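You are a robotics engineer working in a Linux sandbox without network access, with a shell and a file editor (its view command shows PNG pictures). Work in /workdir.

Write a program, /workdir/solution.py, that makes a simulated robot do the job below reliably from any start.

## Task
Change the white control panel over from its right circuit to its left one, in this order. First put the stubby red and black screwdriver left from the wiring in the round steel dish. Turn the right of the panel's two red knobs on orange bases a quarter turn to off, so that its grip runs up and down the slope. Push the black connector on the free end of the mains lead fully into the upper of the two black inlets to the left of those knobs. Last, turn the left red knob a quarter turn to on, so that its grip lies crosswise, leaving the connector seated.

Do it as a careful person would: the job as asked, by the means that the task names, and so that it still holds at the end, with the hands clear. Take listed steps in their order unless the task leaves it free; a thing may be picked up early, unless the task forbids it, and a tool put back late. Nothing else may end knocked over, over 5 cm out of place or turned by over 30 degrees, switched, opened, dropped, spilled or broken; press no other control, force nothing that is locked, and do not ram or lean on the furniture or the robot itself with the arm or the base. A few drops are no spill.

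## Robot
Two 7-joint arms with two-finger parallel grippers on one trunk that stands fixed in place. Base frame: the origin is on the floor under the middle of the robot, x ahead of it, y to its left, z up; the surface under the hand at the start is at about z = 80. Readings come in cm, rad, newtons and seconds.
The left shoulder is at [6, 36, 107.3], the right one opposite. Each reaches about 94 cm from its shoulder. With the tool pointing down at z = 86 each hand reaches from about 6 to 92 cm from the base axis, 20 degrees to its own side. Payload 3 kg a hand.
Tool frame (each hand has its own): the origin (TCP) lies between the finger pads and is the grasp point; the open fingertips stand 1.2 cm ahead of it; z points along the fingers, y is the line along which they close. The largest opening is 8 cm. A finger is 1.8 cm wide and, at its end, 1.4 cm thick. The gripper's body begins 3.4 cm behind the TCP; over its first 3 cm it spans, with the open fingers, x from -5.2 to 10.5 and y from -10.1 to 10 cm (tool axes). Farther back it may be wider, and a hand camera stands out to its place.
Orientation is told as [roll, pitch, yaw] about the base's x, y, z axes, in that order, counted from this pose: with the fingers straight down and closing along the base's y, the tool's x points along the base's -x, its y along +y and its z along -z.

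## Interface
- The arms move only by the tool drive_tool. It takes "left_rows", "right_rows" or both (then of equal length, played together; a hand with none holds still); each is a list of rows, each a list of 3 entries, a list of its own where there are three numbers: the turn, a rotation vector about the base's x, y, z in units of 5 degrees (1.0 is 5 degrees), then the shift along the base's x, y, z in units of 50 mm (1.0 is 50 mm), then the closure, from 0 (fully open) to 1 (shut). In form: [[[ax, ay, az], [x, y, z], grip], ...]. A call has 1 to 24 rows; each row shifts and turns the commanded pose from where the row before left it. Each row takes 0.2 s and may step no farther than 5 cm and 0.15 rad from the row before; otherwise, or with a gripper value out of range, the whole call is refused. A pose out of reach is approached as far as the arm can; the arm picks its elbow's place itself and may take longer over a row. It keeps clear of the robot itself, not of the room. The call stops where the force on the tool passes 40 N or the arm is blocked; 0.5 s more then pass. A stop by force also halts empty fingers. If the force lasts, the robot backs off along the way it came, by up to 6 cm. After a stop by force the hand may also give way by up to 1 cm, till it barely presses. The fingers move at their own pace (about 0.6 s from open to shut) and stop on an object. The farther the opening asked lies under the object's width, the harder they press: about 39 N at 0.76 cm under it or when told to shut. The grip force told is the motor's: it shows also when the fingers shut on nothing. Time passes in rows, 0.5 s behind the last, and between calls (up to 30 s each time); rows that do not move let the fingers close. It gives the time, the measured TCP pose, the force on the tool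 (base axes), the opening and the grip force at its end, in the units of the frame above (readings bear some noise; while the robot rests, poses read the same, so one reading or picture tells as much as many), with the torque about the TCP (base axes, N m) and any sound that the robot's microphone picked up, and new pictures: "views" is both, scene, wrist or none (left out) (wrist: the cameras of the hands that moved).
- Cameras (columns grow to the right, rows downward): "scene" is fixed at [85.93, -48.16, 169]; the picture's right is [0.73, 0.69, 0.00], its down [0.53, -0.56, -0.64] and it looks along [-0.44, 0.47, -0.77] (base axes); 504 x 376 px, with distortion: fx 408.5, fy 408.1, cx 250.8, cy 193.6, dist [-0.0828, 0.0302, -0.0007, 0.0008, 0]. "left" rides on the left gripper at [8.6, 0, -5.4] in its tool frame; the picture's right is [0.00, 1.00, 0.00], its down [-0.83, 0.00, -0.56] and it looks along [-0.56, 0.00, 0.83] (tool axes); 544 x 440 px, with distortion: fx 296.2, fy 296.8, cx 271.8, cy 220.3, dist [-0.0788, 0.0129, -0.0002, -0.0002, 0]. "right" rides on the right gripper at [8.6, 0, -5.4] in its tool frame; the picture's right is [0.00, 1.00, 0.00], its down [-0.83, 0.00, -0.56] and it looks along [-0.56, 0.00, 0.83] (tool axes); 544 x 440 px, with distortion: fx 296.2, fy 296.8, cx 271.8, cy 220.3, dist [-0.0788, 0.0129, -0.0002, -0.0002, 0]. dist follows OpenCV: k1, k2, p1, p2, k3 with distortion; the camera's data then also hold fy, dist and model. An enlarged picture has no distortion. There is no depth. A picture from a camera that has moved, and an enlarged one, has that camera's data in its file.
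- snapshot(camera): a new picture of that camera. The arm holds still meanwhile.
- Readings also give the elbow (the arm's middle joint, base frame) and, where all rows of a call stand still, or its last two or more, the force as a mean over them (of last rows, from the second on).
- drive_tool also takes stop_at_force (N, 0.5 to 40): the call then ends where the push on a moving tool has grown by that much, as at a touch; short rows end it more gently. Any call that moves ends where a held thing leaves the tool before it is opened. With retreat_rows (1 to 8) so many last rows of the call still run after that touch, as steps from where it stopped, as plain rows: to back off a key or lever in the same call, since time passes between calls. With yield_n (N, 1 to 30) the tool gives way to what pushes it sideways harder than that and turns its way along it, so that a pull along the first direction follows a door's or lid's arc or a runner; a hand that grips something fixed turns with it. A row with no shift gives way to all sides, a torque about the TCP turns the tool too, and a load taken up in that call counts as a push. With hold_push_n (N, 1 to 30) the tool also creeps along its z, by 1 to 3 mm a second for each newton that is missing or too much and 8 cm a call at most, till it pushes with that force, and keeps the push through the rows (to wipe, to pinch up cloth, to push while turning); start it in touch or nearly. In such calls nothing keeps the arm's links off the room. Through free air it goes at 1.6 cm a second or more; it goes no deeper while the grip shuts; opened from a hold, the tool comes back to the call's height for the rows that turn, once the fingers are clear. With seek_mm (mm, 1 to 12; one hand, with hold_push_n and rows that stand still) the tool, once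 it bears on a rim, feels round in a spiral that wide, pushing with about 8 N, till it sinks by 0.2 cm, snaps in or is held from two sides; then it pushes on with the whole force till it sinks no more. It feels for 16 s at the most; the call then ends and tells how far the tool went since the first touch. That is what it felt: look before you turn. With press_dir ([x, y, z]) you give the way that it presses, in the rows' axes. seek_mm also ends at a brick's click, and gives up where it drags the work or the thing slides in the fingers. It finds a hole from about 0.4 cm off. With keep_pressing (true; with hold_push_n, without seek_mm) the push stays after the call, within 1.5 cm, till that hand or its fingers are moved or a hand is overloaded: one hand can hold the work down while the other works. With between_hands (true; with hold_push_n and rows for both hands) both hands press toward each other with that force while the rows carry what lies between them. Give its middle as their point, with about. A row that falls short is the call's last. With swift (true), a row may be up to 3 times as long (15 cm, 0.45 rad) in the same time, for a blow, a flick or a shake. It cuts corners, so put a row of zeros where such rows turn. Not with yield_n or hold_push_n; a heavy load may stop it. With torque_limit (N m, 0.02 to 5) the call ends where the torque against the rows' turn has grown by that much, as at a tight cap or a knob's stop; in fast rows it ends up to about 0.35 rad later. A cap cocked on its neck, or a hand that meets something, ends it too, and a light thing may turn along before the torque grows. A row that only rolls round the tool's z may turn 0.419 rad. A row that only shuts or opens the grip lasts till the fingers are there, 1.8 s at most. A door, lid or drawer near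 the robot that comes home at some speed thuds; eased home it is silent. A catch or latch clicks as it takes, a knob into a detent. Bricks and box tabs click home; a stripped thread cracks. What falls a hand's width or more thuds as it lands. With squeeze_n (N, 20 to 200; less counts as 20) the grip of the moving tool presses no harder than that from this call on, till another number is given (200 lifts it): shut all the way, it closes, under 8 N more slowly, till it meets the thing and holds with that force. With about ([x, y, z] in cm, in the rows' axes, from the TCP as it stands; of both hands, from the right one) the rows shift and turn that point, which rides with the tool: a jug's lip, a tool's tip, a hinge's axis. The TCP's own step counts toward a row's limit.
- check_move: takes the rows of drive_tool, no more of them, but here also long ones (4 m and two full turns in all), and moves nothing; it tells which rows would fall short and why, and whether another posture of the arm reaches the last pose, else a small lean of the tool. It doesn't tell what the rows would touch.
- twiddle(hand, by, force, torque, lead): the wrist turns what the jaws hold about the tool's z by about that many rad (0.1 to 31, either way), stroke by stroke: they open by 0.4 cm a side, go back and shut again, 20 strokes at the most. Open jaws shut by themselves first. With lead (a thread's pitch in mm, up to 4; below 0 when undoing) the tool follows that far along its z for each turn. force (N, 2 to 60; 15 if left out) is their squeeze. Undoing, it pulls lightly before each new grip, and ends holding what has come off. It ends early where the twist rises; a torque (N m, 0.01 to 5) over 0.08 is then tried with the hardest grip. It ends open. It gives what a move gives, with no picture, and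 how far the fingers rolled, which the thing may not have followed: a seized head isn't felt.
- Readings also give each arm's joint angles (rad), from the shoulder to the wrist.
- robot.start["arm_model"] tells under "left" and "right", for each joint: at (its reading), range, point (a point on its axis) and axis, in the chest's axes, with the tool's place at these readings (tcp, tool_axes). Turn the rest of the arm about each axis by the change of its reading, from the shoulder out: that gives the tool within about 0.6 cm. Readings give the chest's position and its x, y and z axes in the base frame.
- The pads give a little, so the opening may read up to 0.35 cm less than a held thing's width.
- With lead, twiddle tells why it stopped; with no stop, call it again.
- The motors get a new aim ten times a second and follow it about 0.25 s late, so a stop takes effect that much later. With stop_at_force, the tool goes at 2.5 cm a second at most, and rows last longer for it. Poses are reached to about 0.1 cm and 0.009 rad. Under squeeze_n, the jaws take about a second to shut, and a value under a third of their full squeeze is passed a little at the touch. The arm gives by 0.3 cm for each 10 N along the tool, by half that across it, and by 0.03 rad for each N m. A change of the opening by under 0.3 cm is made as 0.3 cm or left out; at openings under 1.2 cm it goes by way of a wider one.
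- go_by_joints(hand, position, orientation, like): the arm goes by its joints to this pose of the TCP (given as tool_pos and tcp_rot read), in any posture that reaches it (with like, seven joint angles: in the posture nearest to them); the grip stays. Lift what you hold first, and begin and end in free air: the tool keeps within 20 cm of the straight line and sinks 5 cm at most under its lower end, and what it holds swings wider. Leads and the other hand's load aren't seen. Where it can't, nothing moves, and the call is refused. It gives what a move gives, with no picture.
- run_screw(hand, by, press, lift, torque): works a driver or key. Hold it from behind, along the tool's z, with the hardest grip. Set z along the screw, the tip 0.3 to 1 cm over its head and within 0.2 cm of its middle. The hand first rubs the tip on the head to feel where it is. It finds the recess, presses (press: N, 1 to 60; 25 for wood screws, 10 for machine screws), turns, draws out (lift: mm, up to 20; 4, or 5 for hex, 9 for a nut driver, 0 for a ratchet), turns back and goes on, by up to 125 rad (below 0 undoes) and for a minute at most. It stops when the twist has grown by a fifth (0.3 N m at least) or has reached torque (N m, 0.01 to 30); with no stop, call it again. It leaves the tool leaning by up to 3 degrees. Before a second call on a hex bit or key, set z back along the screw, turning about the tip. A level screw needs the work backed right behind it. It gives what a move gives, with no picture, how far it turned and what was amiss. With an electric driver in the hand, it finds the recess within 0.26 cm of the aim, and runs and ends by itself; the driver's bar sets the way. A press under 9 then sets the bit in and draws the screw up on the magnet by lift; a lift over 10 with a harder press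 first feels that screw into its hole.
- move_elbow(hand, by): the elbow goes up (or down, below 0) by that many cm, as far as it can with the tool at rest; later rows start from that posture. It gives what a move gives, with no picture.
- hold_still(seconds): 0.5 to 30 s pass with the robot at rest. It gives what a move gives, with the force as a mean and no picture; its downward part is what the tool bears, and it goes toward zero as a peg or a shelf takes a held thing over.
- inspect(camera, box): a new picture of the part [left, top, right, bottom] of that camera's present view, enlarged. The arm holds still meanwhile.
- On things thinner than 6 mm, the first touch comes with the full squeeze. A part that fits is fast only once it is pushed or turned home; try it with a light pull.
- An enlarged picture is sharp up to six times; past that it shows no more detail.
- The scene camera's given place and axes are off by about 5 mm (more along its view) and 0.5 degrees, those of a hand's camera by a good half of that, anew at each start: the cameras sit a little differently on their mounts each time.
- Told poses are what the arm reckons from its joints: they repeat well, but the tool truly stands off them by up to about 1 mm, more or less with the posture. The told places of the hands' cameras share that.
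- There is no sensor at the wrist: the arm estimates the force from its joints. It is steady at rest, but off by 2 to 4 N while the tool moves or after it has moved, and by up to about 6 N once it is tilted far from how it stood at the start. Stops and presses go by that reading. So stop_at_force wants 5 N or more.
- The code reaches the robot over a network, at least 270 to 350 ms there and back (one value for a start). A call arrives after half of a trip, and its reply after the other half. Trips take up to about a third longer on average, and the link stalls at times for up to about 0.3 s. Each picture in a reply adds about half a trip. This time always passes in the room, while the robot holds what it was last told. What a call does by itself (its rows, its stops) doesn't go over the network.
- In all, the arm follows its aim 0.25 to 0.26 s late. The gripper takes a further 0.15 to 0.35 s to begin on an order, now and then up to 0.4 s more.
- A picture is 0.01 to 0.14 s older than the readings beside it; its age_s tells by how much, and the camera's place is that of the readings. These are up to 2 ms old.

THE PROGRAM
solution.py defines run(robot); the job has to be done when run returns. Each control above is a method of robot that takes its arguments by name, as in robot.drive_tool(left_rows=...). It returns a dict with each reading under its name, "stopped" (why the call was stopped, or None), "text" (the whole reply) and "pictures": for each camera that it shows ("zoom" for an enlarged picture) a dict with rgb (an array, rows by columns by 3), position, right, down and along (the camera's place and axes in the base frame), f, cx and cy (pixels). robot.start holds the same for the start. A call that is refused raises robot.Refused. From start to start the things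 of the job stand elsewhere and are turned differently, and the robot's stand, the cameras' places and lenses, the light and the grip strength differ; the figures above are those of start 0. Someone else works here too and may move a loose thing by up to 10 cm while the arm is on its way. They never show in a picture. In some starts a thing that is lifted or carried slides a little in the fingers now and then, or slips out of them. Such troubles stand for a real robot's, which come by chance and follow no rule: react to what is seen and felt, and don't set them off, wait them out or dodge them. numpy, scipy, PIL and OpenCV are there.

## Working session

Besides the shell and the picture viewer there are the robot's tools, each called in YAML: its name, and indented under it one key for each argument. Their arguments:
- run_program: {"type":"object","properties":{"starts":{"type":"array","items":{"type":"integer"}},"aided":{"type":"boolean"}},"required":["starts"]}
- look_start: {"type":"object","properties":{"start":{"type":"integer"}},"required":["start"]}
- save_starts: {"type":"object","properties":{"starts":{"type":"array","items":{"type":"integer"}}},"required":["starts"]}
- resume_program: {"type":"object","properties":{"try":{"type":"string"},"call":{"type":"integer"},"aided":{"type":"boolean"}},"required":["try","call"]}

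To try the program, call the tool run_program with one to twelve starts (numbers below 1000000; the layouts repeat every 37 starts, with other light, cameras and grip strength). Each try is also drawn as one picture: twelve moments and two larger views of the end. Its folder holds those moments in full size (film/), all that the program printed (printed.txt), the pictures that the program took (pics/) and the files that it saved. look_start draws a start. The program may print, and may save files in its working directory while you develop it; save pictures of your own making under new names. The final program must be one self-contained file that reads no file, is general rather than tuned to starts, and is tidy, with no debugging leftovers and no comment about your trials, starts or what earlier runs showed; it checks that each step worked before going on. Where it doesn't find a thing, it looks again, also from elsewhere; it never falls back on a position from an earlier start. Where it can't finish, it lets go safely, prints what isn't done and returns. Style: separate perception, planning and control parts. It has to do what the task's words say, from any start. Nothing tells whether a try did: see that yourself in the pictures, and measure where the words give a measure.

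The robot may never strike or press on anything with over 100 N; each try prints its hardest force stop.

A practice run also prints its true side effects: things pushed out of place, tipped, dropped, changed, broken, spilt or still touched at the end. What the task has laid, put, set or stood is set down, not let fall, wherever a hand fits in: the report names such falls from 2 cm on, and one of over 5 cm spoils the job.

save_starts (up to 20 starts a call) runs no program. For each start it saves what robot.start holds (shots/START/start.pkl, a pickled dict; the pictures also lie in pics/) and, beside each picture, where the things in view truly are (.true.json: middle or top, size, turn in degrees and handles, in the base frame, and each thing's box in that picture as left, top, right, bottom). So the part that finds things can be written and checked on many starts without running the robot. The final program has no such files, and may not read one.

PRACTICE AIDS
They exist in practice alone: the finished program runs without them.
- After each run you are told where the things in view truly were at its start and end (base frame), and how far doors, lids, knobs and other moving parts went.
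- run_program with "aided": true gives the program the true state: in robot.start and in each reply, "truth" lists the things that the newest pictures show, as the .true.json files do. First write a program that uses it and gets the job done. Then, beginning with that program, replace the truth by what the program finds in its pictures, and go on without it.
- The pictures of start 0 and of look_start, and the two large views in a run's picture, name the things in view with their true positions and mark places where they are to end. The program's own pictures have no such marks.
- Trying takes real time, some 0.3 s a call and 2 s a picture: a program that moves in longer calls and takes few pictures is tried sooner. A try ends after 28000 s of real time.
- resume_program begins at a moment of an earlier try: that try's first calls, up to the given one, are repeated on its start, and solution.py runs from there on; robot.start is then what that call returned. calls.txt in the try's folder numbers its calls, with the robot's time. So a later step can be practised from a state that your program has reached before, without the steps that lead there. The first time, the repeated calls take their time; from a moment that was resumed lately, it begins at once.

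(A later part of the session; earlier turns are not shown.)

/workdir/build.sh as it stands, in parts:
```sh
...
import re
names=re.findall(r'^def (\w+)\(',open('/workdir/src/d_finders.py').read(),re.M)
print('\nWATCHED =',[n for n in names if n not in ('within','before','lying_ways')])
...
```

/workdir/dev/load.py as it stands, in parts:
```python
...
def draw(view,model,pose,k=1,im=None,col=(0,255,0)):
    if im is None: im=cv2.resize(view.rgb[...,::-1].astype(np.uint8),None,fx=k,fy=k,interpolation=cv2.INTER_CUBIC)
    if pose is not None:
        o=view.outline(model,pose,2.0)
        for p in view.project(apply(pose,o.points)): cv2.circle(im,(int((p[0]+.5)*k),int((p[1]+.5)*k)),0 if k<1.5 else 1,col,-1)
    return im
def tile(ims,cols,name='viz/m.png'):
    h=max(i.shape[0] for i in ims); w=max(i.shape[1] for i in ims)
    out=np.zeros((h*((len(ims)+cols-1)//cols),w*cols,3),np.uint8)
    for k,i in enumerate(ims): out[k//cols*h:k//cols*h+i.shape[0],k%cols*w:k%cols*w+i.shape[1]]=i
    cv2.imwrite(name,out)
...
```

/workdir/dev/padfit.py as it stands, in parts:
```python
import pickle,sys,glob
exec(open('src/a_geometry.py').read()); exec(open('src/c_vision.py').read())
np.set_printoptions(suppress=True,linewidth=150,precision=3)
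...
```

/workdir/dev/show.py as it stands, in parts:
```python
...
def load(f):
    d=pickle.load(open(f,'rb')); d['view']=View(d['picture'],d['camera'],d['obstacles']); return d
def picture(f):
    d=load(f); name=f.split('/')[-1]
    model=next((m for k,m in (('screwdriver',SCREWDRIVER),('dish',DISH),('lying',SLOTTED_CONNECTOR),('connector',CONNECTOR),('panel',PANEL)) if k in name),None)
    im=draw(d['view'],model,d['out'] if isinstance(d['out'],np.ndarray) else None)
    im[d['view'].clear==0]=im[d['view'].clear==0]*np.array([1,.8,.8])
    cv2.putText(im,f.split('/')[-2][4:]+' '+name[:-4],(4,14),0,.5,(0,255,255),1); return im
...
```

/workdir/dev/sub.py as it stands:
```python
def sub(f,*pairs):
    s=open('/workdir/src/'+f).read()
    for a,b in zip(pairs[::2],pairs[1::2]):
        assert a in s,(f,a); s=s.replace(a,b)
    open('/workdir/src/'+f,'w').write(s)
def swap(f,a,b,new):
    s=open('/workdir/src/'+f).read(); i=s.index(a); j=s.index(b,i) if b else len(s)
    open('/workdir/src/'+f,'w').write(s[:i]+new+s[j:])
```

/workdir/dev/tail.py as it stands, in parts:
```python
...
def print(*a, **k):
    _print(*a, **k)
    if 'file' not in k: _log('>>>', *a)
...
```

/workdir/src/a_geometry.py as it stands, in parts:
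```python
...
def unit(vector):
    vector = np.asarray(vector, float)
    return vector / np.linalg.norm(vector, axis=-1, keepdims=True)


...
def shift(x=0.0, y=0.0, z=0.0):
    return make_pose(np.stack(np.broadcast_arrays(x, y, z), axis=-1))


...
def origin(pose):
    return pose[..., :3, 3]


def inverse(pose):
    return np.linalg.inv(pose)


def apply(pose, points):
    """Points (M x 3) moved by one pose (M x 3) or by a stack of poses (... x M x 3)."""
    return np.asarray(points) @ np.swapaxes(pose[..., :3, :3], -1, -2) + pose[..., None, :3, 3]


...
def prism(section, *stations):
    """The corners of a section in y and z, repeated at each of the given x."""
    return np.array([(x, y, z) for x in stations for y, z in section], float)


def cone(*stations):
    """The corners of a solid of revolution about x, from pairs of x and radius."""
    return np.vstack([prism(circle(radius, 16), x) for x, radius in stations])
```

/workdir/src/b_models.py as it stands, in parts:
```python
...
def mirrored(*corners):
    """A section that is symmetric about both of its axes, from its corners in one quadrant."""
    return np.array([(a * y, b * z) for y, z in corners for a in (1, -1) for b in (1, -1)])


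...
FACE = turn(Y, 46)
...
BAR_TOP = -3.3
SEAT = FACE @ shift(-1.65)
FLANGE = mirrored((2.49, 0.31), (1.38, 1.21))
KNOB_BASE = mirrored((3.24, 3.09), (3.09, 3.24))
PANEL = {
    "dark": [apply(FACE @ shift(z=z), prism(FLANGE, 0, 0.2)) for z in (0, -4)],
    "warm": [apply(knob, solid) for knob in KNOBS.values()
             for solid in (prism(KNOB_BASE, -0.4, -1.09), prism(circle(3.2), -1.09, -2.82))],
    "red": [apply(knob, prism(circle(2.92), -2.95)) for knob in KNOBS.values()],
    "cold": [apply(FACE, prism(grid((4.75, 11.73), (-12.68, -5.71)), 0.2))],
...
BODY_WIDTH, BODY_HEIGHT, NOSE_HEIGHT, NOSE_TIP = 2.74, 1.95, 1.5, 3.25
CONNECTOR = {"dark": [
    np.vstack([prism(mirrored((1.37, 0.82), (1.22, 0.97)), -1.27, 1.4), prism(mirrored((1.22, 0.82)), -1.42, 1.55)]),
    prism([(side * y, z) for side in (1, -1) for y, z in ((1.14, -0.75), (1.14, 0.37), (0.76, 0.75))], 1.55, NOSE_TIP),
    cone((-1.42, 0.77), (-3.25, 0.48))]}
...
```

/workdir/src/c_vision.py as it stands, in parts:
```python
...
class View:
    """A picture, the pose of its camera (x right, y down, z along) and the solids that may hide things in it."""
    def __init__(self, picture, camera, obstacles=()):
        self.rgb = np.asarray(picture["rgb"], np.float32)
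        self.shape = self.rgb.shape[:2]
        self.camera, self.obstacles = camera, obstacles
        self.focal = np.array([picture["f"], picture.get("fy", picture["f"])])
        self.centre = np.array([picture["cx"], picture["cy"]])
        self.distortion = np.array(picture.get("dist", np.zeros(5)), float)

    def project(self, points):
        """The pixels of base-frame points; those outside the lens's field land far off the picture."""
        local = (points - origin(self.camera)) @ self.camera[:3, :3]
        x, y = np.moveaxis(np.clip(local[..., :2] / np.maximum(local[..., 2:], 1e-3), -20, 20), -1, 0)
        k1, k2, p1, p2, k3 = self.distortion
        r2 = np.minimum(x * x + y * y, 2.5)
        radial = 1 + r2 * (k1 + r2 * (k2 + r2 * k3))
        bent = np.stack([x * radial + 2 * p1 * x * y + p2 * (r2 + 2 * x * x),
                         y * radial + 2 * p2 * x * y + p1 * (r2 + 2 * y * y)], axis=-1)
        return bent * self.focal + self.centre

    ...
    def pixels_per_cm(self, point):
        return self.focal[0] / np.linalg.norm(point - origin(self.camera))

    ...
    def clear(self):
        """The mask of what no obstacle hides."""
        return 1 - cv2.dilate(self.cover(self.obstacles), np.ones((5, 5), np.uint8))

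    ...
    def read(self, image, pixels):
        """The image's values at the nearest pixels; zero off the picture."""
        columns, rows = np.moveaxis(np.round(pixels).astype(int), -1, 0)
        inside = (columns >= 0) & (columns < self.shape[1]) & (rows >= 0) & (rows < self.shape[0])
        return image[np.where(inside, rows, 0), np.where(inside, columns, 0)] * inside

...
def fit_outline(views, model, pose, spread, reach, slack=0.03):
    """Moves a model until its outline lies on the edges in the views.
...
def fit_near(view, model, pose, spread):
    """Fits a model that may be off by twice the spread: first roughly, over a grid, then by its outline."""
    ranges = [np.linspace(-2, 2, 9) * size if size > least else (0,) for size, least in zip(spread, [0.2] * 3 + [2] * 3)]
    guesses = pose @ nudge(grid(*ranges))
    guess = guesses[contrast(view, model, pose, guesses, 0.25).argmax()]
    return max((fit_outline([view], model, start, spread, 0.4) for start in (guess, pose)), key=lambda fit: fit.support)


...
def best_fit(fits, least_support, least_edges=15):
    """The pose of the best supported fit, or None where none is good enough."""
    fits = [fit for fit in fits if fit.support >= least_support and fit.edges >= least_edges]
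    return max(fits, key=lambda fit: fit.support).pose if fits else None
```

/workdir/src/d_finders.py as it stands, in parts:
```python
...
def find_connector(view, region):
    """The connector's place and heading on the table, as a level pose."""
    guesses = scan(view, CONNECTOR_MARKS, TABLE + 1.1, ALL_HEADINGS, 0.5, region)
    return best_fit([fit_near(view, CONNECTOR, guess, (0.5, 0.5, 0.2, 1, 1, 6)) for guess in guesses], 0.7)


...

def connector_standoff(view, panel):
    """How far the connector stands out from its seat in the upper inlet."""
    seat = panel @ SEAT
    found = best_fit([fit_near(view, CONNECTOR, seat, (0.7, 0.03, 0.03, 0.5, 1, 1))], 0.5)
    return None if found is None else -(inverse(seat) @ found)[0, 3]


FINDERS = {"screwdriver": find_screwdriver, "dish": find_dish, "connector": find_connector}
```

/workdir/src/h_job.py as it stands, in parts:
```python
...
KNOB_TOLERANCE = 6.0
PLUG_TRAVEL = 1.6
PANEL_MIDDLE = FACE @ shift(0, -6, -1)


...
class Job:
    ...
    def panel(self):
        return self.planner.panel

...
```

```bash
cd /workdir && cat runs/015_start2/log.txt | cut -c1-260
```

```text
[  0   0.0]     find_panel [ 81.61   5.16 100.32] h0.4 p0.0 top[ 0. -0.  1.] [[(0.93, 126)]] 
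[  1   2.1] look go_by l  [ 41.58  22.87 114.67] F [ 1.4  0.1 -1.2] T0.18 w 8.01  
[  2   2.1]     find_mount [ 8.19  0.21 -5.34] h90.0 p0.1 top[-0.56  0.    0.83] [[(0.9, 234)]] 
[  2   2.1]     find_screwdriver [40.83  5.24 81.66] h-71.3 p0.0 top[ 0. -0.  1.] [[(1.0, 34), (0.62, 34)]] {'centre': [40.8, 5.5, 81.6], 'yaw': -71.0, 'tilt': 0} err [ 0.03 -0.26  0.06]
[  2   2.1]     find_dish None [[(0.33, 24), (0.11, 36)]] {'centre': [34.4, -21.5, 82.1], 'yaw': -27.0, 'tilt': 0}
[  2   2.1]     find_connector [52.83 34.12 81.11] h90.7 p-0.1 top[ 0. -0.  1.] [[(1.0, 31), (1.0, 31)]] {'centre': [52.8, 34.4, 81.0], 'yaw': 0.0, 'tilt': 90} err [ 0.03 -0.28  0.11]
[  3   6.6] look go_by r  [ 41.79 -17.14 114.67] F [-2.3 -1.9  1.2] T0.22 w 8.01  
[  4   6.6]     find_mount [ 8.72 -0.09 -5.15] h89.9 p-0.0 top[-0.56  0.    0.83] [[(0.77, 228)]] 
[  4   6.6]     find_dish [ 34.42 -21.61  80.01] h0.0 p0.0 top[0. 0. 1.] [[(0.83, 87), (0.26, 87)]] {'centre': [34.4, -21.5, 82.1], 'yaw': -27.0, 'tilt': 0} err [ 0.02 -0.11 -2.09]
[  5  14.7] stow_screwdriver go_by r  [ 33.94 -57.   124.01] F [-1.1 -2.   0.7] T0.34 w 8.01  
[  6  17.1] stow_screwdriver go_by l  [ 39.96   7.74 101.94] F [-0.8 -0.8 -0.4] T0.17 w 8.01  
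[  7  18.8] stow_screwdriver drive l  [ 39.97   7.76 101.94] F [-0.7 -0.6 -0.4] T0.15 w 5.59  
[  8  20.6] stow_screwdriver drive l  [39.98  7.82 89.88] F [ 0.9 -0.2 -0.8] T0.24 w 5.59  
[  9  20.6]     find_screwdriver [40.8   5.43 81.67] h-71.5 p0.2 top[ 0. -0.  1.] [[(0.88, 84), (0.87, 84)]] {'centre': [40.8, 5.5, 81.6], 'yaw': -71.0, 'tilt': 0} err [ 0.   -0.07  0.07]
[ 10  22.9] stow_screwdriver drive l  [39.92  7.96 85.92] F [-0.1  0.9  1.7] T0.24 w 5.59  
[ 11  26.6] stow_screwdriver drive l stop_at_force=9 [39.95  7.95 81.85] F [1.  0.2 2.5] T0.18 w 5.59  
[ 12  28.4] stow_screwdriver drive l  [39.94  7.96 81.86] F [0.9 0.1 2.3] T0.18 w 3.49  
[ 13  30.7] stow_screwdriver drive l  [39.86  8.03 87.87] F [ 0.5  0.4 -1.2] T0.13 w 3.49  
[ 14  34.0] lay_in_dish drive l  [ 33.53 -19.14  89.32] F [-0.4  0.3 -0.5] T0.13 w 3.49  
[ 15  35.0] lay_in_dish drive l  [ 33.55 -19.1   89.32] F [-0.4  0.2 -0.5] T0.12 w 3.49  
[ 16  35.0]     find_dish [ 34.55 -21.94  80.01] h-0.0 p0.0 top[0. 0. 1.] [[(0.7, 172), (0.19, 160)]] {'centre': [34.4, -21.5, 82.1], 'yaw': -27.0, 'tilt': 0} err [ 0.15 -0.44 -2.09]
[ 17  37.5] lay_in_dish drive l  [ 33.65 -19.33  86.7 ] F [-0.2 -0.2  0.3] T0.12 w 3.49  
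[ 18  41.4] lay_in_dish drive l stop_at_force=8 [ 33.66 -19.37  83.3 ] F [ 1.3 -0.5  1.1] T0.34 w 3.49 STOP stopped in row 14 (left hand): the force on the tool changed by as muc 
[ 19  43.1] lay_in_dish drive l  [ 33.66 -19.37  83.3 ] F [ 1.2 -0.9  0.6] T0.36 w 5.0  
[ 20  46.0] lay_in_dish drive l  [ 33.68 -19.36  97.23] F [ 0.7 -0.9 -0.2] T0.18 w 5.0  
[ 21  49.0] look go_by l  [ 33.97  57.06 124.01] F [ 1.  -0.3  1.2] T0.16 w 5.0  
[ 22  51.4] look go_by r  [ 38.6  -21.89 108.7 ] F [-1.2 -2.2  2. ] T0.43 w 8.01  
[ 23  51.4]     find_screwdriver [ 34.53 -21.91  81.67] h-70.7 p0.1 top[ 0. -0.  1.] [[(0.92, 39), (0.55, 38)]] {'centre': [34.6, -21.8, 83.0], 'yaw': -70.0, 'tilt': 0} err [-0.07 -0.11 -1.33]
[ 23  51.4]     find_dish [ 34.42 -21.56  80.  ] h0.0 p-0.0 top[-0.  0.  1.] [[(0.72, 102), (0.31, 102)]] {'centre': [34.4, -21.5, 82.1], 'yaw': -27.0, 'tilt': 0} err [ 0.02 -0.06 -2.1 ]
[ 23  51.4]     screwdriver_is_in True [] {'centre': [34.6, -21.8, 83.0], 'yaw': -70.0, 'tilt': 0}
[ 24  55.8] turn_knob go_by r  [ 66.57 -12.57 113.49] F [-1.1 -0.6  0.4] T0.12 w 8.01  
[ 25  57.7] turn_knob drive r  [ 66.59 -12.57 113.48] F [-1.  -0.6  0.3] T0.12 w 1.85  
[ 26  57.7]     refine_panel [ 81.75   5.07 100.25] h0.1 p-0.0 top[-0.  0.  1.] [[(0.76, 331)]] {'centre': [82.4, 5.1, 99.6], 'yaw': -90.0, 'tilt': 44} err [ 0.08 -0.02 -0.11]
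[ 27  57.7]     refine_panel [ 81.6    5.04 100.41] h0.0 p0.0 top[0. 0. 1.] [[(0.74, 472)]] {'centre': [82.4, 5.1, 99.6], 'yaw': -90.0, 'tilt': 44} err [-0.07 -0.06  0.06]
[ 27  57.7]     knob_angle 91.20587 [] 
[ 28  60.9] turn_knob drive r  [ 72.61 -12.53 107.16] F [-1.8 -0.3 -0.5] T0.22 w 1.85  
[ 29  60.9]     refine_panel [ 81.56   5.1  100.4 ] h0.3 p0.0 top[0. 0. 1.] [[(0.74, 304)]] {'centre': [82.4, 5.1, 99.6], 'yaw': -90.0, 'tilt': 44} err [-0.11  0.01  0.05]
[ 30  60.9]     refine_panel [ 81.54   5.05 100.45] h0.1 p0.0 top[0. 0. 1.] [[(0.88, 448)]] {'centre': [82.4, 5.1, 99.6], 'yaw': -90.0, 'tilt': 44} err [-0.13 -0.05  0.1 ]
[ 31  64.4] turn_knob drive r  [ 76.2  -12.58 103.55] F [-1.5 -0.5  0.3] T0.14 w 1.85  
[ 32  66.9] turn_knob drive r stop_at_force=8 [ 77.8  -12.7  101.74] F [-1.6 -0.3 -0.2] T0.04 w 1.85  
[ 33  68.6] turn_knob drive r  [ 77.83 -12.71 101.78] F [-0.2 -0.4  0.6] T0.49 w 1.39  
[ 34  72.2] turn_knob drive r torque_limit=1.2 [ 77.89 -12.6  101.88] F [-4.2 -2.6 -1.6] T0.32 w 1.36  ['heard: click']
[ 35  74.3] turn_knob drive r  [ 77.89 -12.6  101.88] F [-0.9  0.1 -0.9] T0.13 w 1.85  
[ 36  75.8] turn_knob drive r  [ 75.89 -12.58 104.06] F [-1.3 -0.4 -1.2] T0.16 w 1.85  
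[ 37  77.9] turn_knob drive r  [ 66.9  -12.53 113.49] F [-0.1 -0.4 -0.2] T0.14 w 1.85  
[ 38  77.9]     refine_panel [ 81.67   5.05 100.23] h0.1 p0.0 top[0. 0. 1.] [[(0.93, 402)]] {'centre': [82.4, 5.1, 99.6], 'yaw': -90.0, 'tilt': 44} err [-0.   -0.05 -0.13]
[ 39  77.9]     refine_panel [ 81.52   5.03 100.45] h0.2 p-0.0 top[-0.  0.  1.] [[(0.91, 527)]] {'centre': [82.4, 5.1, 99.6], 'yaw': -90.0, 'tilt': 44} err [-0.15 -0.06  0.1 ]
[ 39  77.9]     knob_angle -1.0178604 [] 
[ 40  84.7] reach_for_connector go_by r  [ 33.97 -57.01 124.01] F [-0.2 -1.4  1.5] T0.16 w 1.85  
[ 41  88.0] reach_for_connector go_by l  [ 52.82  38.65 100.96] F [ 0.8 -1.5 -1.1] T0.13 w 5.0  
[ 42  89.3] reach_for_connector drive l  [ 52.81  38.67 100.96] F [ 0.8 -1.5 -1.3] T0.12 w 4.59  
[ 43  91.2] reach_for_connector drive l  [52.7  38.78 88.95] F [ 1.1 -1.2 -1.4] T0.11 w 4.59  
[ 44  91.2]     find_connector [52.81 34.49 81.1 ] h89.7 p-0.3 top[ 0. -0.  1.] [[(0.88, 66), (0.88, 66)]] {'centre': [52.8, 34.4, 81.0], 'yaw': 0.0, 'tilt': 90} err [0.01 0.09 0.1 ]
[ 45  91.2]     find_lying_connector [52.83 34.48 81.11] h89.7 p0.0 top[-0.  0.  1.] [[(0.94, 285), (0.76, 287)]] {'centre': [52.8, 34.4, 81.0], 'yaw': 0.0, 'tilt': 90} err [0.03 0.08 0.11]
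[ 46  97.2] pick_connector drive l  [52.84 37.31 85.29] F [ 0.4 -1.2 -1.7] T0.15 w 4.59  
[ 47 100.8] pick_connector drive l stop_at_force=9 [52.85 35.64 81.67] F [ 0.6 -1.5 -1.1] T0.09 w 4.59  
[ 48 103.0] pick_connector drive l  [52.86 35.62 81.67] F [ 0.6 -1.6 -1.4] T0.10 w 2.74  
[ 49 105.3] pick_connector drive l  [52.89 35.73 87.7 ] F [ 0.4 -2.4 -2.3] T0.16 w 2.74  
[ 50 108.3] hand_over drive l  [49.22 13.57 99.14] F [ 1.  -0.2 -4.3] T0.31 w 2.74  
[ 51 111.6] hand_over go_by r  [ 55.39  -0.35 107.97] F [-2.7 -1.9  1.6] T0.49 w 1.85  
[ 52 113.2] hand_over drive r  [ 55.4   -0.39 107.98] F [-2.8 -1.9  1.5] T0.48 w 4.76  
[ 53 113.2]     find_held_connector [48.52 12.45 98.9 ] h55.2 p20.1 top[0.2  0.28 0.94] [[(0.89, 129)]] {'centre': [48.4, 12.6, 98.9], 'yaw': -35.0, 'tilt': 70} err [ 0.12 -0.15 -0.  ]
[ 54 116.5] hand_over drive r  [ 46.69   2.31 102.32] F [-1.6 -1.7 -0.5] T0.14 w 4.76  
[ 55 118.0] hand_over drive r  [ 47.49   8.2  100.44] F [-1.2 -1.3 -0.7] T0.12 w 4.76  
[ 56 121.5] hand_over drive r stop_at_force=9 [48.14 11.83 99.13] F [-0.3 -2.7 -0.6] T0.35 w 4.76  
[ 57 123.7] hand_over drive r  [48.15 11.82 99.13] F [-1.4 -2.2 -0.9] T0.25 w 1.96  
[ 58 125.4] hand_over drive l  [49.21 13.65 99.14] F [ 2.5 -0.5 -3.1] T0.50 w 4.23  
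[ 59 127.6] hand_over drive l  [ 52.85  18.77 105.49] F [ 1.4 -0.9 -2.1] T0.35 w 4.23  
[ 60 129.3] hand_over drive l  [ 50.89  21.82 112.5 ] F [ 1.6 -1.7 -2.2] T0.19 w 4.23  
[ 61 132.8] hand_over go_by l  [ 33.94  57.02 124.  ] F [ 0.8 -0.1 -0.7] T0.15 w 4.23  
[ 62 136.5] insert drive r  [ 76.58  12.07 105.54] F [-1.4 -1.6 -1.3] T0.31 w 1.96  
[ 63 136.5]     find_held_connector [ 77.06  12.27 105.04] h-0.4 p46.0 top[0.72 0.   0.69] [[(0.88, 112)]] {'centre': [77.2, 12.3, 104.9], 'yaw': -90.0, 'tilt': 44} err [-0.14 -0.03  0.14]
[ 64 139.8] insert drive r  [ 76.84   4.73 105.34] F [-1.1  0.  -1.3] T0.11 w 1.96  
[ 65 139.8]     refine_panel [ 81.73   4.93 100.29] h0.2 p0.0 top[0. 0. 1.] [[(0.83, 282)]] {'centre': [82.4, 5.1, 99.6], 'yaw': -90.0, 'tilt': 44} err [ 0.06 -0.17 -0.07]
[ 66 139.8]     refine_panel [ 81.71   4.92 100.3 ] h0.3 p0.0 top[0. 0. 1.] [[(0.78, 283)]] {'centre': [82.4, 5.1, 99.6], 'yaw': -90.0, 'tilt': 44} err [ 0.04 -0.18 -0.06]
[ 67 143.0] insert drive r  [ 78.47   4.73 103.59] F [-0.8  0.  -2. ] T0.14 w 1.96  
[ 68 144.0] insert drive r  [ 78.57   4.69 103.59] F [-1.4 -1.8 -1.4] T0.18 w 1.96  
[ 69 145.8] insert drive r stop_at_force=12 [ 78.84   4.7  103.32] F [-1.3 -2.  -1.8] T0.27 w 1.96 STOP stopped in row 5 (right hand): the force on the tool changed by as muc 
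[ 70 152.4] insert drive r hold_push_n=18 seek_mm=5 [ 79.87   4.79 102.14] F [-4.2  0.1  0.8] T0.15 w 1.96 STOP stopped in row 3 (right hand): it sank and bears again, or is held fro ['the right tool went since the first touch: [1.01, 0.08, -1.18]']
[ 71 154.5] insert drive r hold_push_n=22 [ 79.92   4.8  102.15] F [-19.7  -3.9   9.5] T0.25 w 1.96  
[ 72 157.4] insert drive r  [ 79.89   4.79 102.16] F [-0.6 -1.1 -1. ] T0.25 w 3.45  
[ 73 159.5] insert drive r  [ 76.1    1.54 106.  ] F [-1.   0.2 -1.4] T0.17 w 3.45  
[ 74 159.5]     refine_panel [ 81.68   4.94 100.22] h0.2 p0.0 top[0. 0. 1.] [[(0.87, 334)]] {'centre': [82.4, 5.1, 99.6], 'yaw': -90.0, 'tilt': 44} err [ 0.01 -0.16 -0.14]
[ 75 159.5]     refine_panel [ 81.65   4.94 100.3 ] h0.6 p0.0 top[0. 0. 1.] [[(0.82, 286)]] {'centre': [82.4, 5.1, 99.6], 'yaw': -90.0, 'tilt': 44} err [-0.03 -0.15 -0.05]
[ 75 159.5]     connector_standoff 0.29 [[(0.76, 115)]] {'centre': [80.4, 5.1, 101.6], 'yaw': -90.0, 'tilt': 45}
[ 76 163.1] turn_knob drive r  [ 74.1   -1.47 112.93] F [-0.2 -0.9 -0.7] T0.26 w 3.45  
[ 77 166.2] turn_knob go_by r  [ 33.93 -57.02 123.98] F [ 0.  -1.4  1.7] T0.17 w 3.45  
[ 78 169.5] turn_knob go_by r  [ 66.55  -4.47 113.42] F [-0.2 -1.5  0.2] T0.37 w 3.45  
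[ 79 171.1] turn_knob drive r  [ 66.6   -4.54 113.47] F [ 1.2 -0.5  0.2] T0.30 w 1.85  
[ 80 171.1]     refine_panel [ 81.63   5.01 100.22] h0.1 p0.0 top[0. 0. 1.] [[(0.91, 415)]] {'centre': [82.4, 5.1, 99.6], 'yaw': -90.0, 'tilt': 44} err [-0.04 -0.09 -0.14]
[ 81 171.1]     refine_panel [ 81.56   5.03 100.29] h0.1 p0.0 top[0. 0. 1.] [[(0.77, 628)]] {'centre': [82.4, 5.1, 99.6], 'yaw': -90.0, 'tilt': 44} err [-0.11 -0.07 -0.06]
[ 81 171.1]     knob_angle -1.3376198 [] 
[ 82 174.4] turn_knob drive r  [ 72.69  -4.36 107.06] F [-1.6  0.4  0.1] T0.08 w 1.85  
[ 83 174.4]     refine_panel [ 81.62   5.03 100.31] h0.1 p-0.0 top[-0.  0.  1.] [[(0.89, 547)]] {'centre': [82.4, 5.1, 99.6], 'yaw': -90.0, 'tilt': 44} err [-0.05 -0.07 -0.05]
[ 84 174.4]     refine_panel [ 81.59   5.05 100.38] h0.1 p-0.0 top[-0.  0.  1.] [[(0.93, 610)]] {'centre': [82.4, 5.1, 99.6], 'yaw': -90.0, 'tilt': 44} err [-0.08 -0.05  0.02]
[ 85 177.9] turn_knob drive r  [ 76.18  -4.34 103.5 ] F [-1.4 -0.3 -0.2] T0.10 w 1.85  
[ 86 180.4] turn_knob drive r stop_at_force=8 [ 77.65  -4.11 101.97] F [-7.  -0.6  2.8] T0.75 w 1.85  
[ 87 182.1] turn_knob drive r  [ 77.71  -4.35 101.95] F [-6.4 -1.9  4.6] T0.72 w 1.28  
[ 88 186.1] turn_knob drive r torque_limit=1.2 [ 77.63  -4.39 101.95] F [-9.  -5.   2.9] T0.61 w 1.26  ['heard: click']
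[ 89 188.2] turn_knob drive r  [ 77.63  -4.39 101.94] F [-1.1 -1.7 -0.5] T0.35 w 1.96  
[ 90 189.6] turn_knob drive r  [ 75.71  -4.28 103.8 ] F [ 0.   0.1 -0.9] T0.22 w 1.96  
[ 91 191.7] turn_knob drive r  [ 66.71  -4.34 113.22] F [-0.6 -0.2 -1.6] T0.15 w 1.96  
[ 92 191.7]     refine_panel [ 81.67   5.05 100.26] h0.0 p-0.0 top[-0.  0.  1.] [[(0.87, 394)]] {'centre': [82.4, 5.1, 99.6], 'yaw': -90.0, 'tilt': 44} err [-0.01 -0.05 -0.1 ]
[ 93 191.7]     refine_panel [ 81.54   5.07 100.35] h0.0 p-0.0 top[-0.  0.  1.] [[(0.92, 583)]] {'centre': [82.4, 5.1, 99.6], 'yaw': -90.0, 'tilt': 44} err [-0.14 -0.03 -0.01]
[ 93 191.7]     knob_angle 90.93654 [] 
[ 94 194.9]  drive r  [ 66.76  -4.35 113.24] F [-1.2 -0.5 -1.5] T0.21 w 3.45  
[ 95 196.6]  drive r  [ 62.59  -4.34 117.49] F [ 0.   0.5 -0.9] T0.26 w 3.45  
[ 96 199.5]  go_by r  [ 34.   -56.99 123.95] F [-0.4 -0.8  0.2] T0.22 w 3.45  
[ 96 199.5] >>> The job is done.
```

View /workdir/runs/015_start2/film.png

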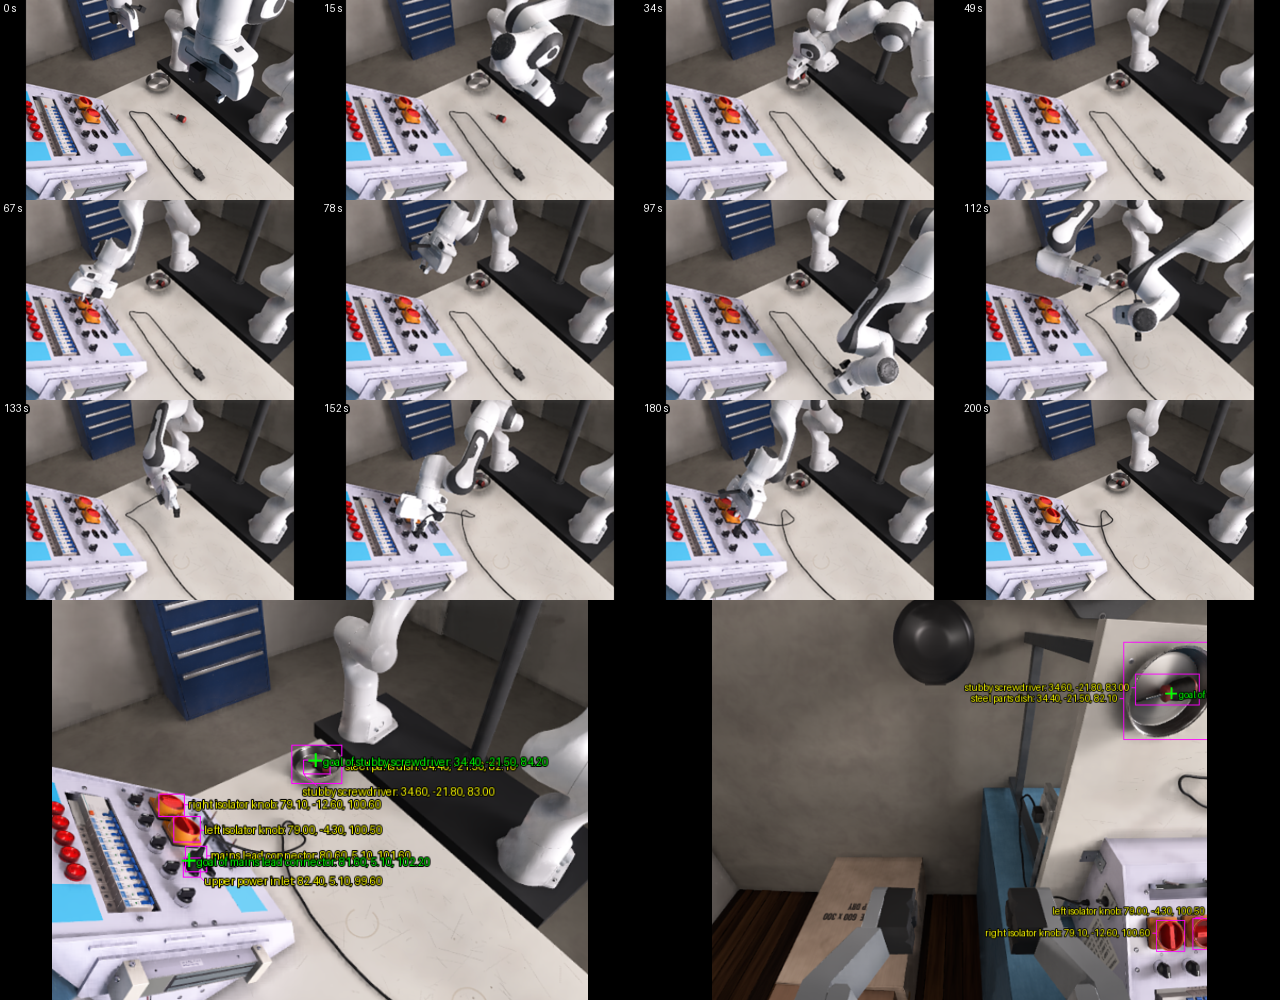

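```bash
cd /workdir && ls runs/015_start2 runs/015_start2/film runs/015_start2/pics | head -120 && python dev/show.py 2 runs/015_start2/v075_connector_standoff.pkl runs/015_start2/v066_refine_panel.pkl runs/015_start2/v083_refine_panel.pkl runs/015_start2/v092_refine_panel.pkl; cat dev/show.py
```

```text
runs/015_start2:
calls.txt
film
film.png
log.txt
pics
printed.txt
solution.py
v000_find_panel.pkl
v002_find_connector.pkl
v002_find_dish.pkl
v002_find_screwdriver.pkl
v004_find_dish.pkl
v009_find_screwdriver.pkl
v016_find_dish.pkl
v023_find_dish.pkl
v023_find_screwdriver.pkl
v023_screwdriver_is_in.pkl
v026_refine_panel.pkl
v027_knob_angle.pkl
v027_refine_panel.pkl
v029_refine_panel.pkl
v030_refine_panel.pkl
v038_refine_panel.pkl
v039_knob_angle.pkl
v039_refine_panel.pkl
v044_find_connector.pkl
v045_find_lying_connector.pkl
v053_find_held_connector.pkl
v063_find_held_connector.pkl
v065_refine_panel.pkl
v066_refine_panel.pkl
v074_refine_panel.pkl
v075_connector_standoff.pkl
v075_refine_panel.pkl
v080_refine_panel.pkl
v081_knob_angle.pkl
v081_refine_panel.pkl
v083_refine_panel.pkl
v084_refine_panel.pkl
v092_refine_panel.pkl
v093_knob_angle.pkl
v093_refine_panel.pkl

runs/015_start2/film:
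00_0s.png
01_15s.png
02_34s.png
03_49s.png
04_67s.png
05_78s.png
06_97s.png
07_112s.png
08_133s.png
09_152s.png
10_180s.png
11_200s.png

runs/015_start2/pics:
000_left.json
000_left.png
000_right.json
000_right.png
000_scene.json
000_scene.png
002_left.json
002_left.png
005_right.json
005_right.png
012_left.json
012_left.png
021_left.json
021_left.png
030_right.json
030_right.png
034_right.json
034_right.png
035_zoom.json
035_zoom.png
038_right.json
038_right.png
039_zoom.json
039_zoom.png
050_right.json
050_right.png
051_zoom.json
051_zoom.png
058_left.json
058_left.png
059_zoom.json
059_zoom.png
070_zoom.json
070_zoom.png
083_zoom.json
083_zoom.png
085_right.json
085_right.png
087_zoom.json
087_zoom.png
096_right.json
096_right.png
097_zoom.json
097_zoom.png
104_right.json
104_right.png
105_zoom.json
105_zoom.png
107_right.json
107_right.png
108_zoom.json
108_zoom.png
118_right.json
118_right.png
119_zoom.json
119_zoom.png
# show.py out cols files... : recorded views with the fitted outline
exec(open('/workdir/dev/load.py').read())
def load(f):
    d=pickle.load(open(f,'rb')); d['view']=View(d['picture'],d['camera'],d['obstacles']); return d
def picture(f):
    d=load(f); name=f.split('/')[-1]
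    model=next((m for k,m in (('screwdriver',SCREWDRIVER),('dish',DISH),('lying',SLOTTED_CONNECTOR),('connector',CONNECTOR),('panel',PANEL)) if k in name),None)
    im=draw(d['view'],model,d['out'] if isinstance(d['out'],np.ndarray) else None)
    im[d['view'].clear==0]=im[d['view'].clear==0]*np.array([1,.8,.8])
    cv2.putText(im,f.split('/')[-2][4:]+' '+name[:-4],(4,14),0,.5,(0,255,255),1); return im
if __name__=='__main__' and len(sys.argv)>2: tile([picture(f) for f in sys.argv[2:]],int(sys.argv[1]))
```

View /workdir/viz/m.png

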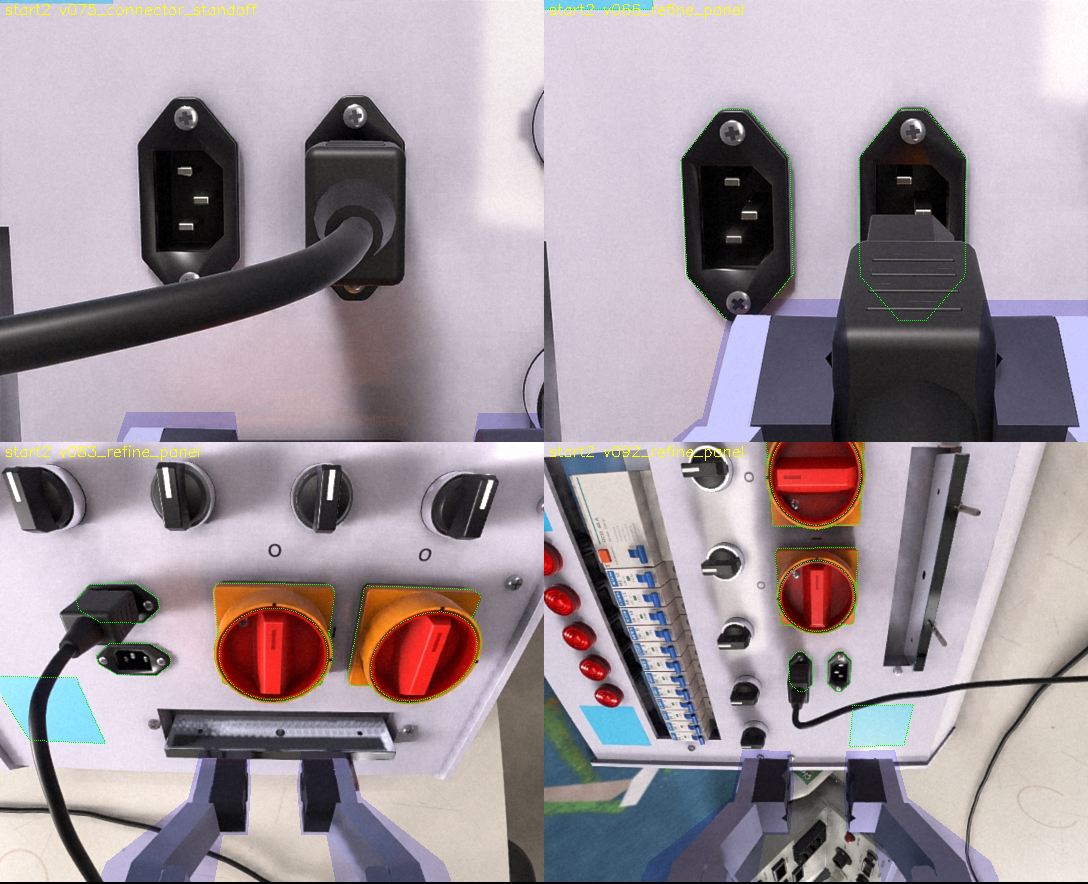

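```bash
cd /workdir && cat dev/load.py && cat > dev/t10.py <<'E'
exec(open('/workdir/dev/show.py').read().split("if __name__")[0])
ims=[]
for f in sys.argv[1:]:
    d=load(f); v=d['view']; panel=d['out']; seat=panel@SEAT
    fit=fit_near(v,CONNECTOR,seat,(0.7,0.03,0.03,0.5,1,1))
    ray=unit(origin(seat)-origin(v.camera))
    print(f[-30:], 'ray',ray@seat[:3,:3], 'ppcm %.0f'%v.pixels_per_cm(origin(seat)), origin(inverse(seat)@fit.pose), round(fit.support,2), fit.edges, d['truth']['mains lead connector'])
    ims.append(draw(v,CONNECTOR,fit.pose))
tile(ims,3)
E
python dev/t10.py runs/015_start2/v0{80,81,83,84,92,93}_refine_panel.pkl
```

```text
import pickle,json,glob,sys,time
for _f in sorted(glob.glob('/workdir/src/[a-y]_*.py')): exec(open(_f).read())
np.set_printoptions(suppress=True,linewidth=170,precision=2)
def draw(view,model,pose,k=1,im=None,col=(0,255,0)):
    if im is None: im=cv2.resize(view.rgb[...,::-1].astype(np.uint8),None,fx=k,fy=k,interpolation=cv2.INTER_CUBIC)
    if pose is not None:
        o=view.outline(model,pose,2.0)
        for p in view.project(apply(pose,o.points)): cv2.circle(im,(int((p[0]+.5)*k),int((p[1]+.5)*k)),0 if k<1.5 else 1,col,-1)
    return im
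def tile(ims,cols,name='viz/m.png'):
    h=max(i.shape[0] for i in ims); w=max(i.shape[1] for i in ims)
    out=np.zeros((h*((len(ims)+cols-1)//cols),w*cols,3),np.uint8)
    for k,i in enumerate(ims): out[k//cols*h:k//cols*h+i.shape[0],k%cols*w:k%cols*w+i.shape[1]]=i
    cv2.imwrite(name,out)
def mkview(p,st,mounts):
    h=min(HANDS,key=lambda h:np.linalg.norm(np.array(st[h+'_tool_pos'])-p['position']))
    A=np.column_stack([p['right'],p['down'],p['along']])
    if np.linalg.norm(np.array(st[h+'_tool_pos'])-p['position'])>12: return View(p,make_pose(p['position'],A))
    T=make_pose(st[h+'_tool_pos'],A@CAMERA[:3,:3].T)
    return View(p,T@mounts[h],[apply(T,c) for c in finger_solids(st[h+'_width'])])
def heading(P): return np.degrees(np.arctan2(P[1,0],P[0,0]))
_bf=best_fit; LOG=[]
def best_fit(fits,*a):
    LOG.append(sorted([round(float(f.support),2) for f in fits])[::-1][:2]); return _bf(fits,*a)
5_start2/v080_refine_panel.pkl ray [ 0.89  0.36 -0.27] ppcm 11 [-0.26  0.01  0.01] 0.54 46 (80, {'centre': [80.4, 5.1, 101.6], 'yaw': -90.0, 'tilt': 45})
5_start2/v081_refine_panel.pkl ray [ 0.89  0.36 -0.27] ppcm 27 [ 0.16 -0.    0.  ] 0.59 41 (81, {'centre': [80.4, 5.1, 101.6], 'yaw': -90.0, 'tilt': 45})
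5_start2/v083_refine_panel.pkl ray [ 0.78  0.49 -0.37] ppcm 16 [-0.2  0.   0. ] 0.71 69 (83, {'centre': [80.4, 5.1, 101.6], 'yaw': -90.0, 'tilt': 45})
5_start2/v084_refine_panel.pkl ray [ 0.78  0.5  -0.37] ppcm 30 [-0.02 -0.01 -0.01] 0.52 31 (84, {'centre': [80.4, 5.1, 101.6], 'yaw': -90.0, 'tilt': 45})
5_start2/v092_refine_panel.pkl ray [0.79 0.61 0.06] ppcm 10 [-0.01 -0.    0.01] 0.46 39 (92, {'centre': [80.6, 5.1, 101.6], 'yaw': -90.0, 'tilt': 43})
5_start2/v093_refine_panel.pkl ray [0.78 0.62 0.06] ppcm 24 [0.79 0.   0.01] 0.33 36 (93, {'centre': [80.6, 5.1, 101.6], 'yaw': -90.0, 'tilt': 43})
```

View /workdir/viz/m.png

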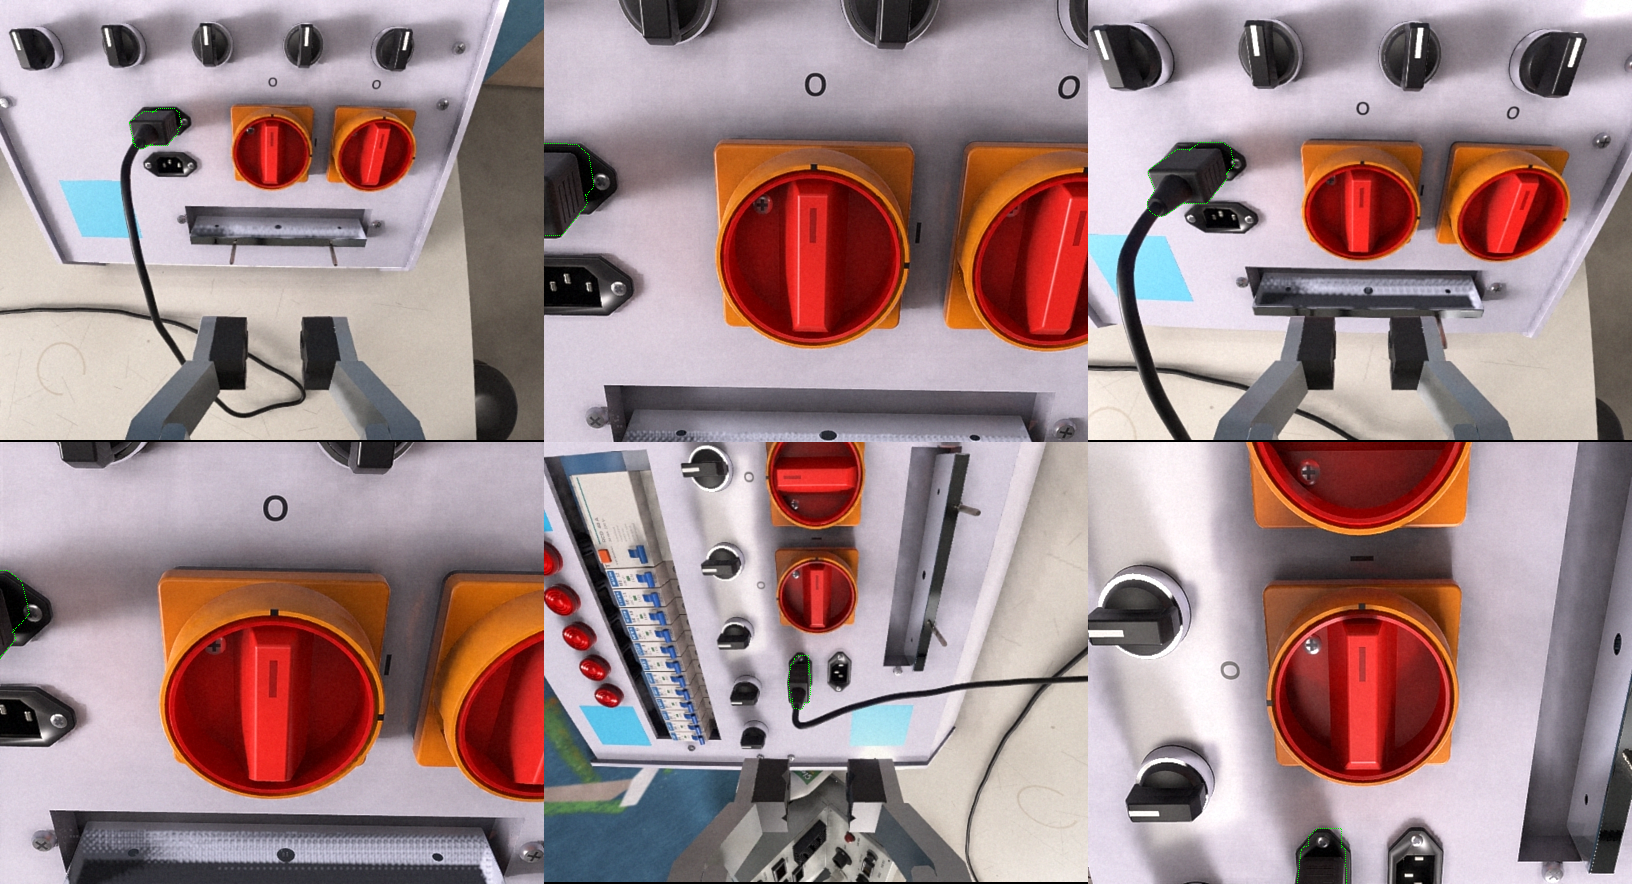

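```bash
cd /workdir && cat dev/sub.py && python - <<'E'
exec(open('dev/sub.py').read())
swap('src/b_models.py','CONNECTOR = {"dark": [\n','CONNECTOR_MARKS','''BODY = np.vstack([prism(mirrored((1.37, 0.82), (1.22, 0.97)), -1.27, 1.4), prism(mirrored((1.22, 0.82)), -1.42, 1.55)])
NOSE = prism([(side * y, z) for side in (1, -1) for y, z in ((1.14, -0.75), (1.14, 0.37), (0.76, 0.75))], 1.55, NOSE_TIP)
BOOT = cone((-1.42, 0.77), (-3.25, 0.48))
CONNECTOR = {"dark": [BODY, NOSE, BOOT]}
PLUGGED_CONNECTOR = {"dark": [BODY, BOOT]}
''')
sub('src/c_vision.py','''        self.rgb = np.asarray(picture["rgb"], np.float32)
        self.shape = self.rgb.shape[:2]
        self.camera, self.obstacles = camera, obstacles
''','''        self.picture, self.camera, self.obstacles = picture, camera, obstacles
        self.rgb = np.asarray(picture["rgb"], np.float32)
        self.shape = self.rgb.shape[:2]
''','''    def project(self, points):''','''    def without(self, solids):
        """The same view, with the parts that these solids cover left out."""
        return View(self.picture, self.camera, [*self.obstacles, *solids])

    def project(self, points):''')
swap('src/d_finders.py','def connector_standoff','FINDERS =','''def find_plugged_connector(view, panel):
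    """The connector's pose in the upper inlet, however far in it is."""
    view = view.without([apply(panel, flange) for flange in PANEL["dark"]])
    guesses = panel @ SEAT @ shift(-np.arange(0, PLUG_TRAVEL, 0.4))
    spread = (0.4, 0.05, 0.05, 0.5, 2, 1)
    return best_fit([fit_outline([view], PLUGGED_CONNECTOR, guess, spread, 0.3) for guess in guesses], 0.55)


''')
sub('src/b_models.py','SEAT = FACE @ shift(-1.65)\n','SEAT = FACE @ shift(-1.65)\nPLUG_TRAVEL = 1.6\n')
sub('src/h_job.py','PLUG_TRAVEL = 1.6\nPANEL_MIDDLE = FACE @ shift(0, -6, -1)\n','SEAT_TOLERANCE = 0.25\n')
E
cat > dev/t10.py <<'E'
exec(open('/workdir/dev/show.py').read().split("if __name__")[0])
ims=[]
for f in sys.argv[1:]:
    d=load(f); v=d['view']; panel=d['out'] if 'panel' in f else d['args'][1]; seat=panel@SEAT
    LOG.clear(); P=find_plugged_connector(v,panel)
    ray=unit(origin(seat)-origin(v.camera))
    print(f[-30:], 'ray',ray@seat[:3,:3], 'ppcm %.0f'%v.pixels_per_cm(origin(seat)), None if P is None else origin(inverse(seat)@P), LOG, d['truth']['mains lead connector'])
    ims.append(draw(v,PLUGGED_CONNECTOR,P))
tile(ims,3)
E
python dev/t10.py runs/015_start2/v0{29,80,83,92}_refine_panel.pkl
```

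```text
def sub(f,*pairs):
    s=open('/workdir/src/'+f).read()
    for a,b in zip(pairs[::2],pairs[1::2]):
        assert a in s,(f,a); s=s.replace(a,b)
    open('/workdir/src/'+f,'w').write(s)
def swap(f,a,b,new):
    s=open('/workdir/src/'+f).read(); i=s.index(a); j=s.index(b,i) if b else len(s)
    open('/workdir/src/'+f,'w').write(s[:i]+new+s[j:])Traceback (most recent call last):
  File "<stdin>", line 2, in <module>
  File "<string>", line 7, in swap
FileNotFoundError: [Errno 2] No such file or directory: '/workdir/src/src/b_models.py'
Traceback (most recent call last):
  File "/workdir/dev/t10.py", line 5, in <module>
    LOG.clear(); P=find_plugged_connector(v,panel)
                   ^^^^^^^^^^^^^^^^^^^^^^
NameError: name 'find_plugged_connector' is not defined. Did you mean: 'find_lying_connector'?
```

```bash
cd /workdir && python - <<'E'
exec(open('dev/sub.py').read())
swap('b_models.py','CONNECTOR = {"dark": [\n','CONNECTOR_MARKS','''BODY = np.vstack([prism(mirrored((1.37, 0.82), (1.22, 0.97)), -1.27, 1.4), prism(mirrored((1.22, 0.82)), -1.42, 1.55)])
NOSE = prism([(side * y, z) for side in (1, -1) for y, z in ((1.14, -0.75), (1.14, 0.37), (0.76, 0.75))], 1.55, NOSE_TIP)
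BOOT = cone((-1.42, 0.77), (-3.25, 0.48))
CONNECTOR = {"dark": [BODY, NOSE, BOOT]}
PLUGGED_CONNECTOR = {"dark": [BODY, BOOT]}
''')
sub('c_vision.py','''        self.rgb = np.asarray(picture["rgb"], np.float32)
        self.shape = self.rgb.shape[:2]
        self.camera, self.obstacles = camera, obstacles
''','''        self.picture, self.camera, self.obstacles = picture, camera, obstacles
        self.rgb = np.asarray(picture["rgb"], np.float32)
        self.shape = self.rgb.shape[:2]
''','''    def project(self, points):''','''    def without(self, solids):
        """The same view, with the parts that these solids cover left out."""
        return View(self.picture, self.camera, [*self.obstacles, *solids])

    def project(self, points):''')
swap('d_finders.py','def connector_standoff','FINDERS =','''def find_plugged_connector(view, panel):
    """The connector's pose in the upper inlet, however far in it is."""
    view = view.without([apply(panel, flange) for flange in PANEL["dark"]])
    guesses = panel @ SEAT @ shift(-np.arange(0, PLUG_TRAVEL, 0.4))
    spread = (0.4, 0.05, 0.05, 0.5, 2, 1)
    return best_fit([fit_outline([view], PLUGGED_CONNECTOR, guess, spread, 0.3) for guess in guesses], 0.55)


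''')
sub('b_models.py','SEAT = FACE @ shift(-1.65)\n','SEAT = FACE @ shift(-1.65)\nPLUG_TRAVEL = 1.6\n')
sub('h_job.py','PLUG_TRAVEL = 1.6\nPANEL_MIDDLE = FACE @ shift(0, -6, -1)\n','SEAT_TOLERANCE = 0.25\n')
E
python dev/t10.py runs/015_start2/v0{29,80,83,92}_refine_panel.pkl 2>&1 | tail -8
```

```text
5_start2/v029_refine_panel.pkl ray [0.49 0.87 0.06] ppcm 10 None [[0.12, 0.12]] (29, {'centre': [52.8, 34.4, 81.0], 'yaw': 0.0, 'tilt': 90})
5_start2/v080_refine_panel.pkl ray [ 0.89  0.36 -0.27] ppcm 11 [-0.35 -0.    0.02] [[0.87, 0.8]] (80, {'centre': [80.4, 5.1, 101.6], 'yaw': -90.0, 'tilt': 45})
5_start2/v083_refine_panel.pkl ray [ 0.78  0.49 -0.37] ppcm 16 [-0.19  0.01  0.01] [[0.88, 0.88]] (83, {'centre': [80.4, 5.1, 101.6], 'yaw': -90.0, 'tilt': 45})
5_start2/v092_refine_panel.pkl ray [0.79 0.61 0.06] ppcm 10 [-0.13 -0.    0.04] [[0.79, 0.79]] (92, {'centre': [80.6, 5.1, 101.6], 'yaw': -90.0, 'tilt': 43})
```

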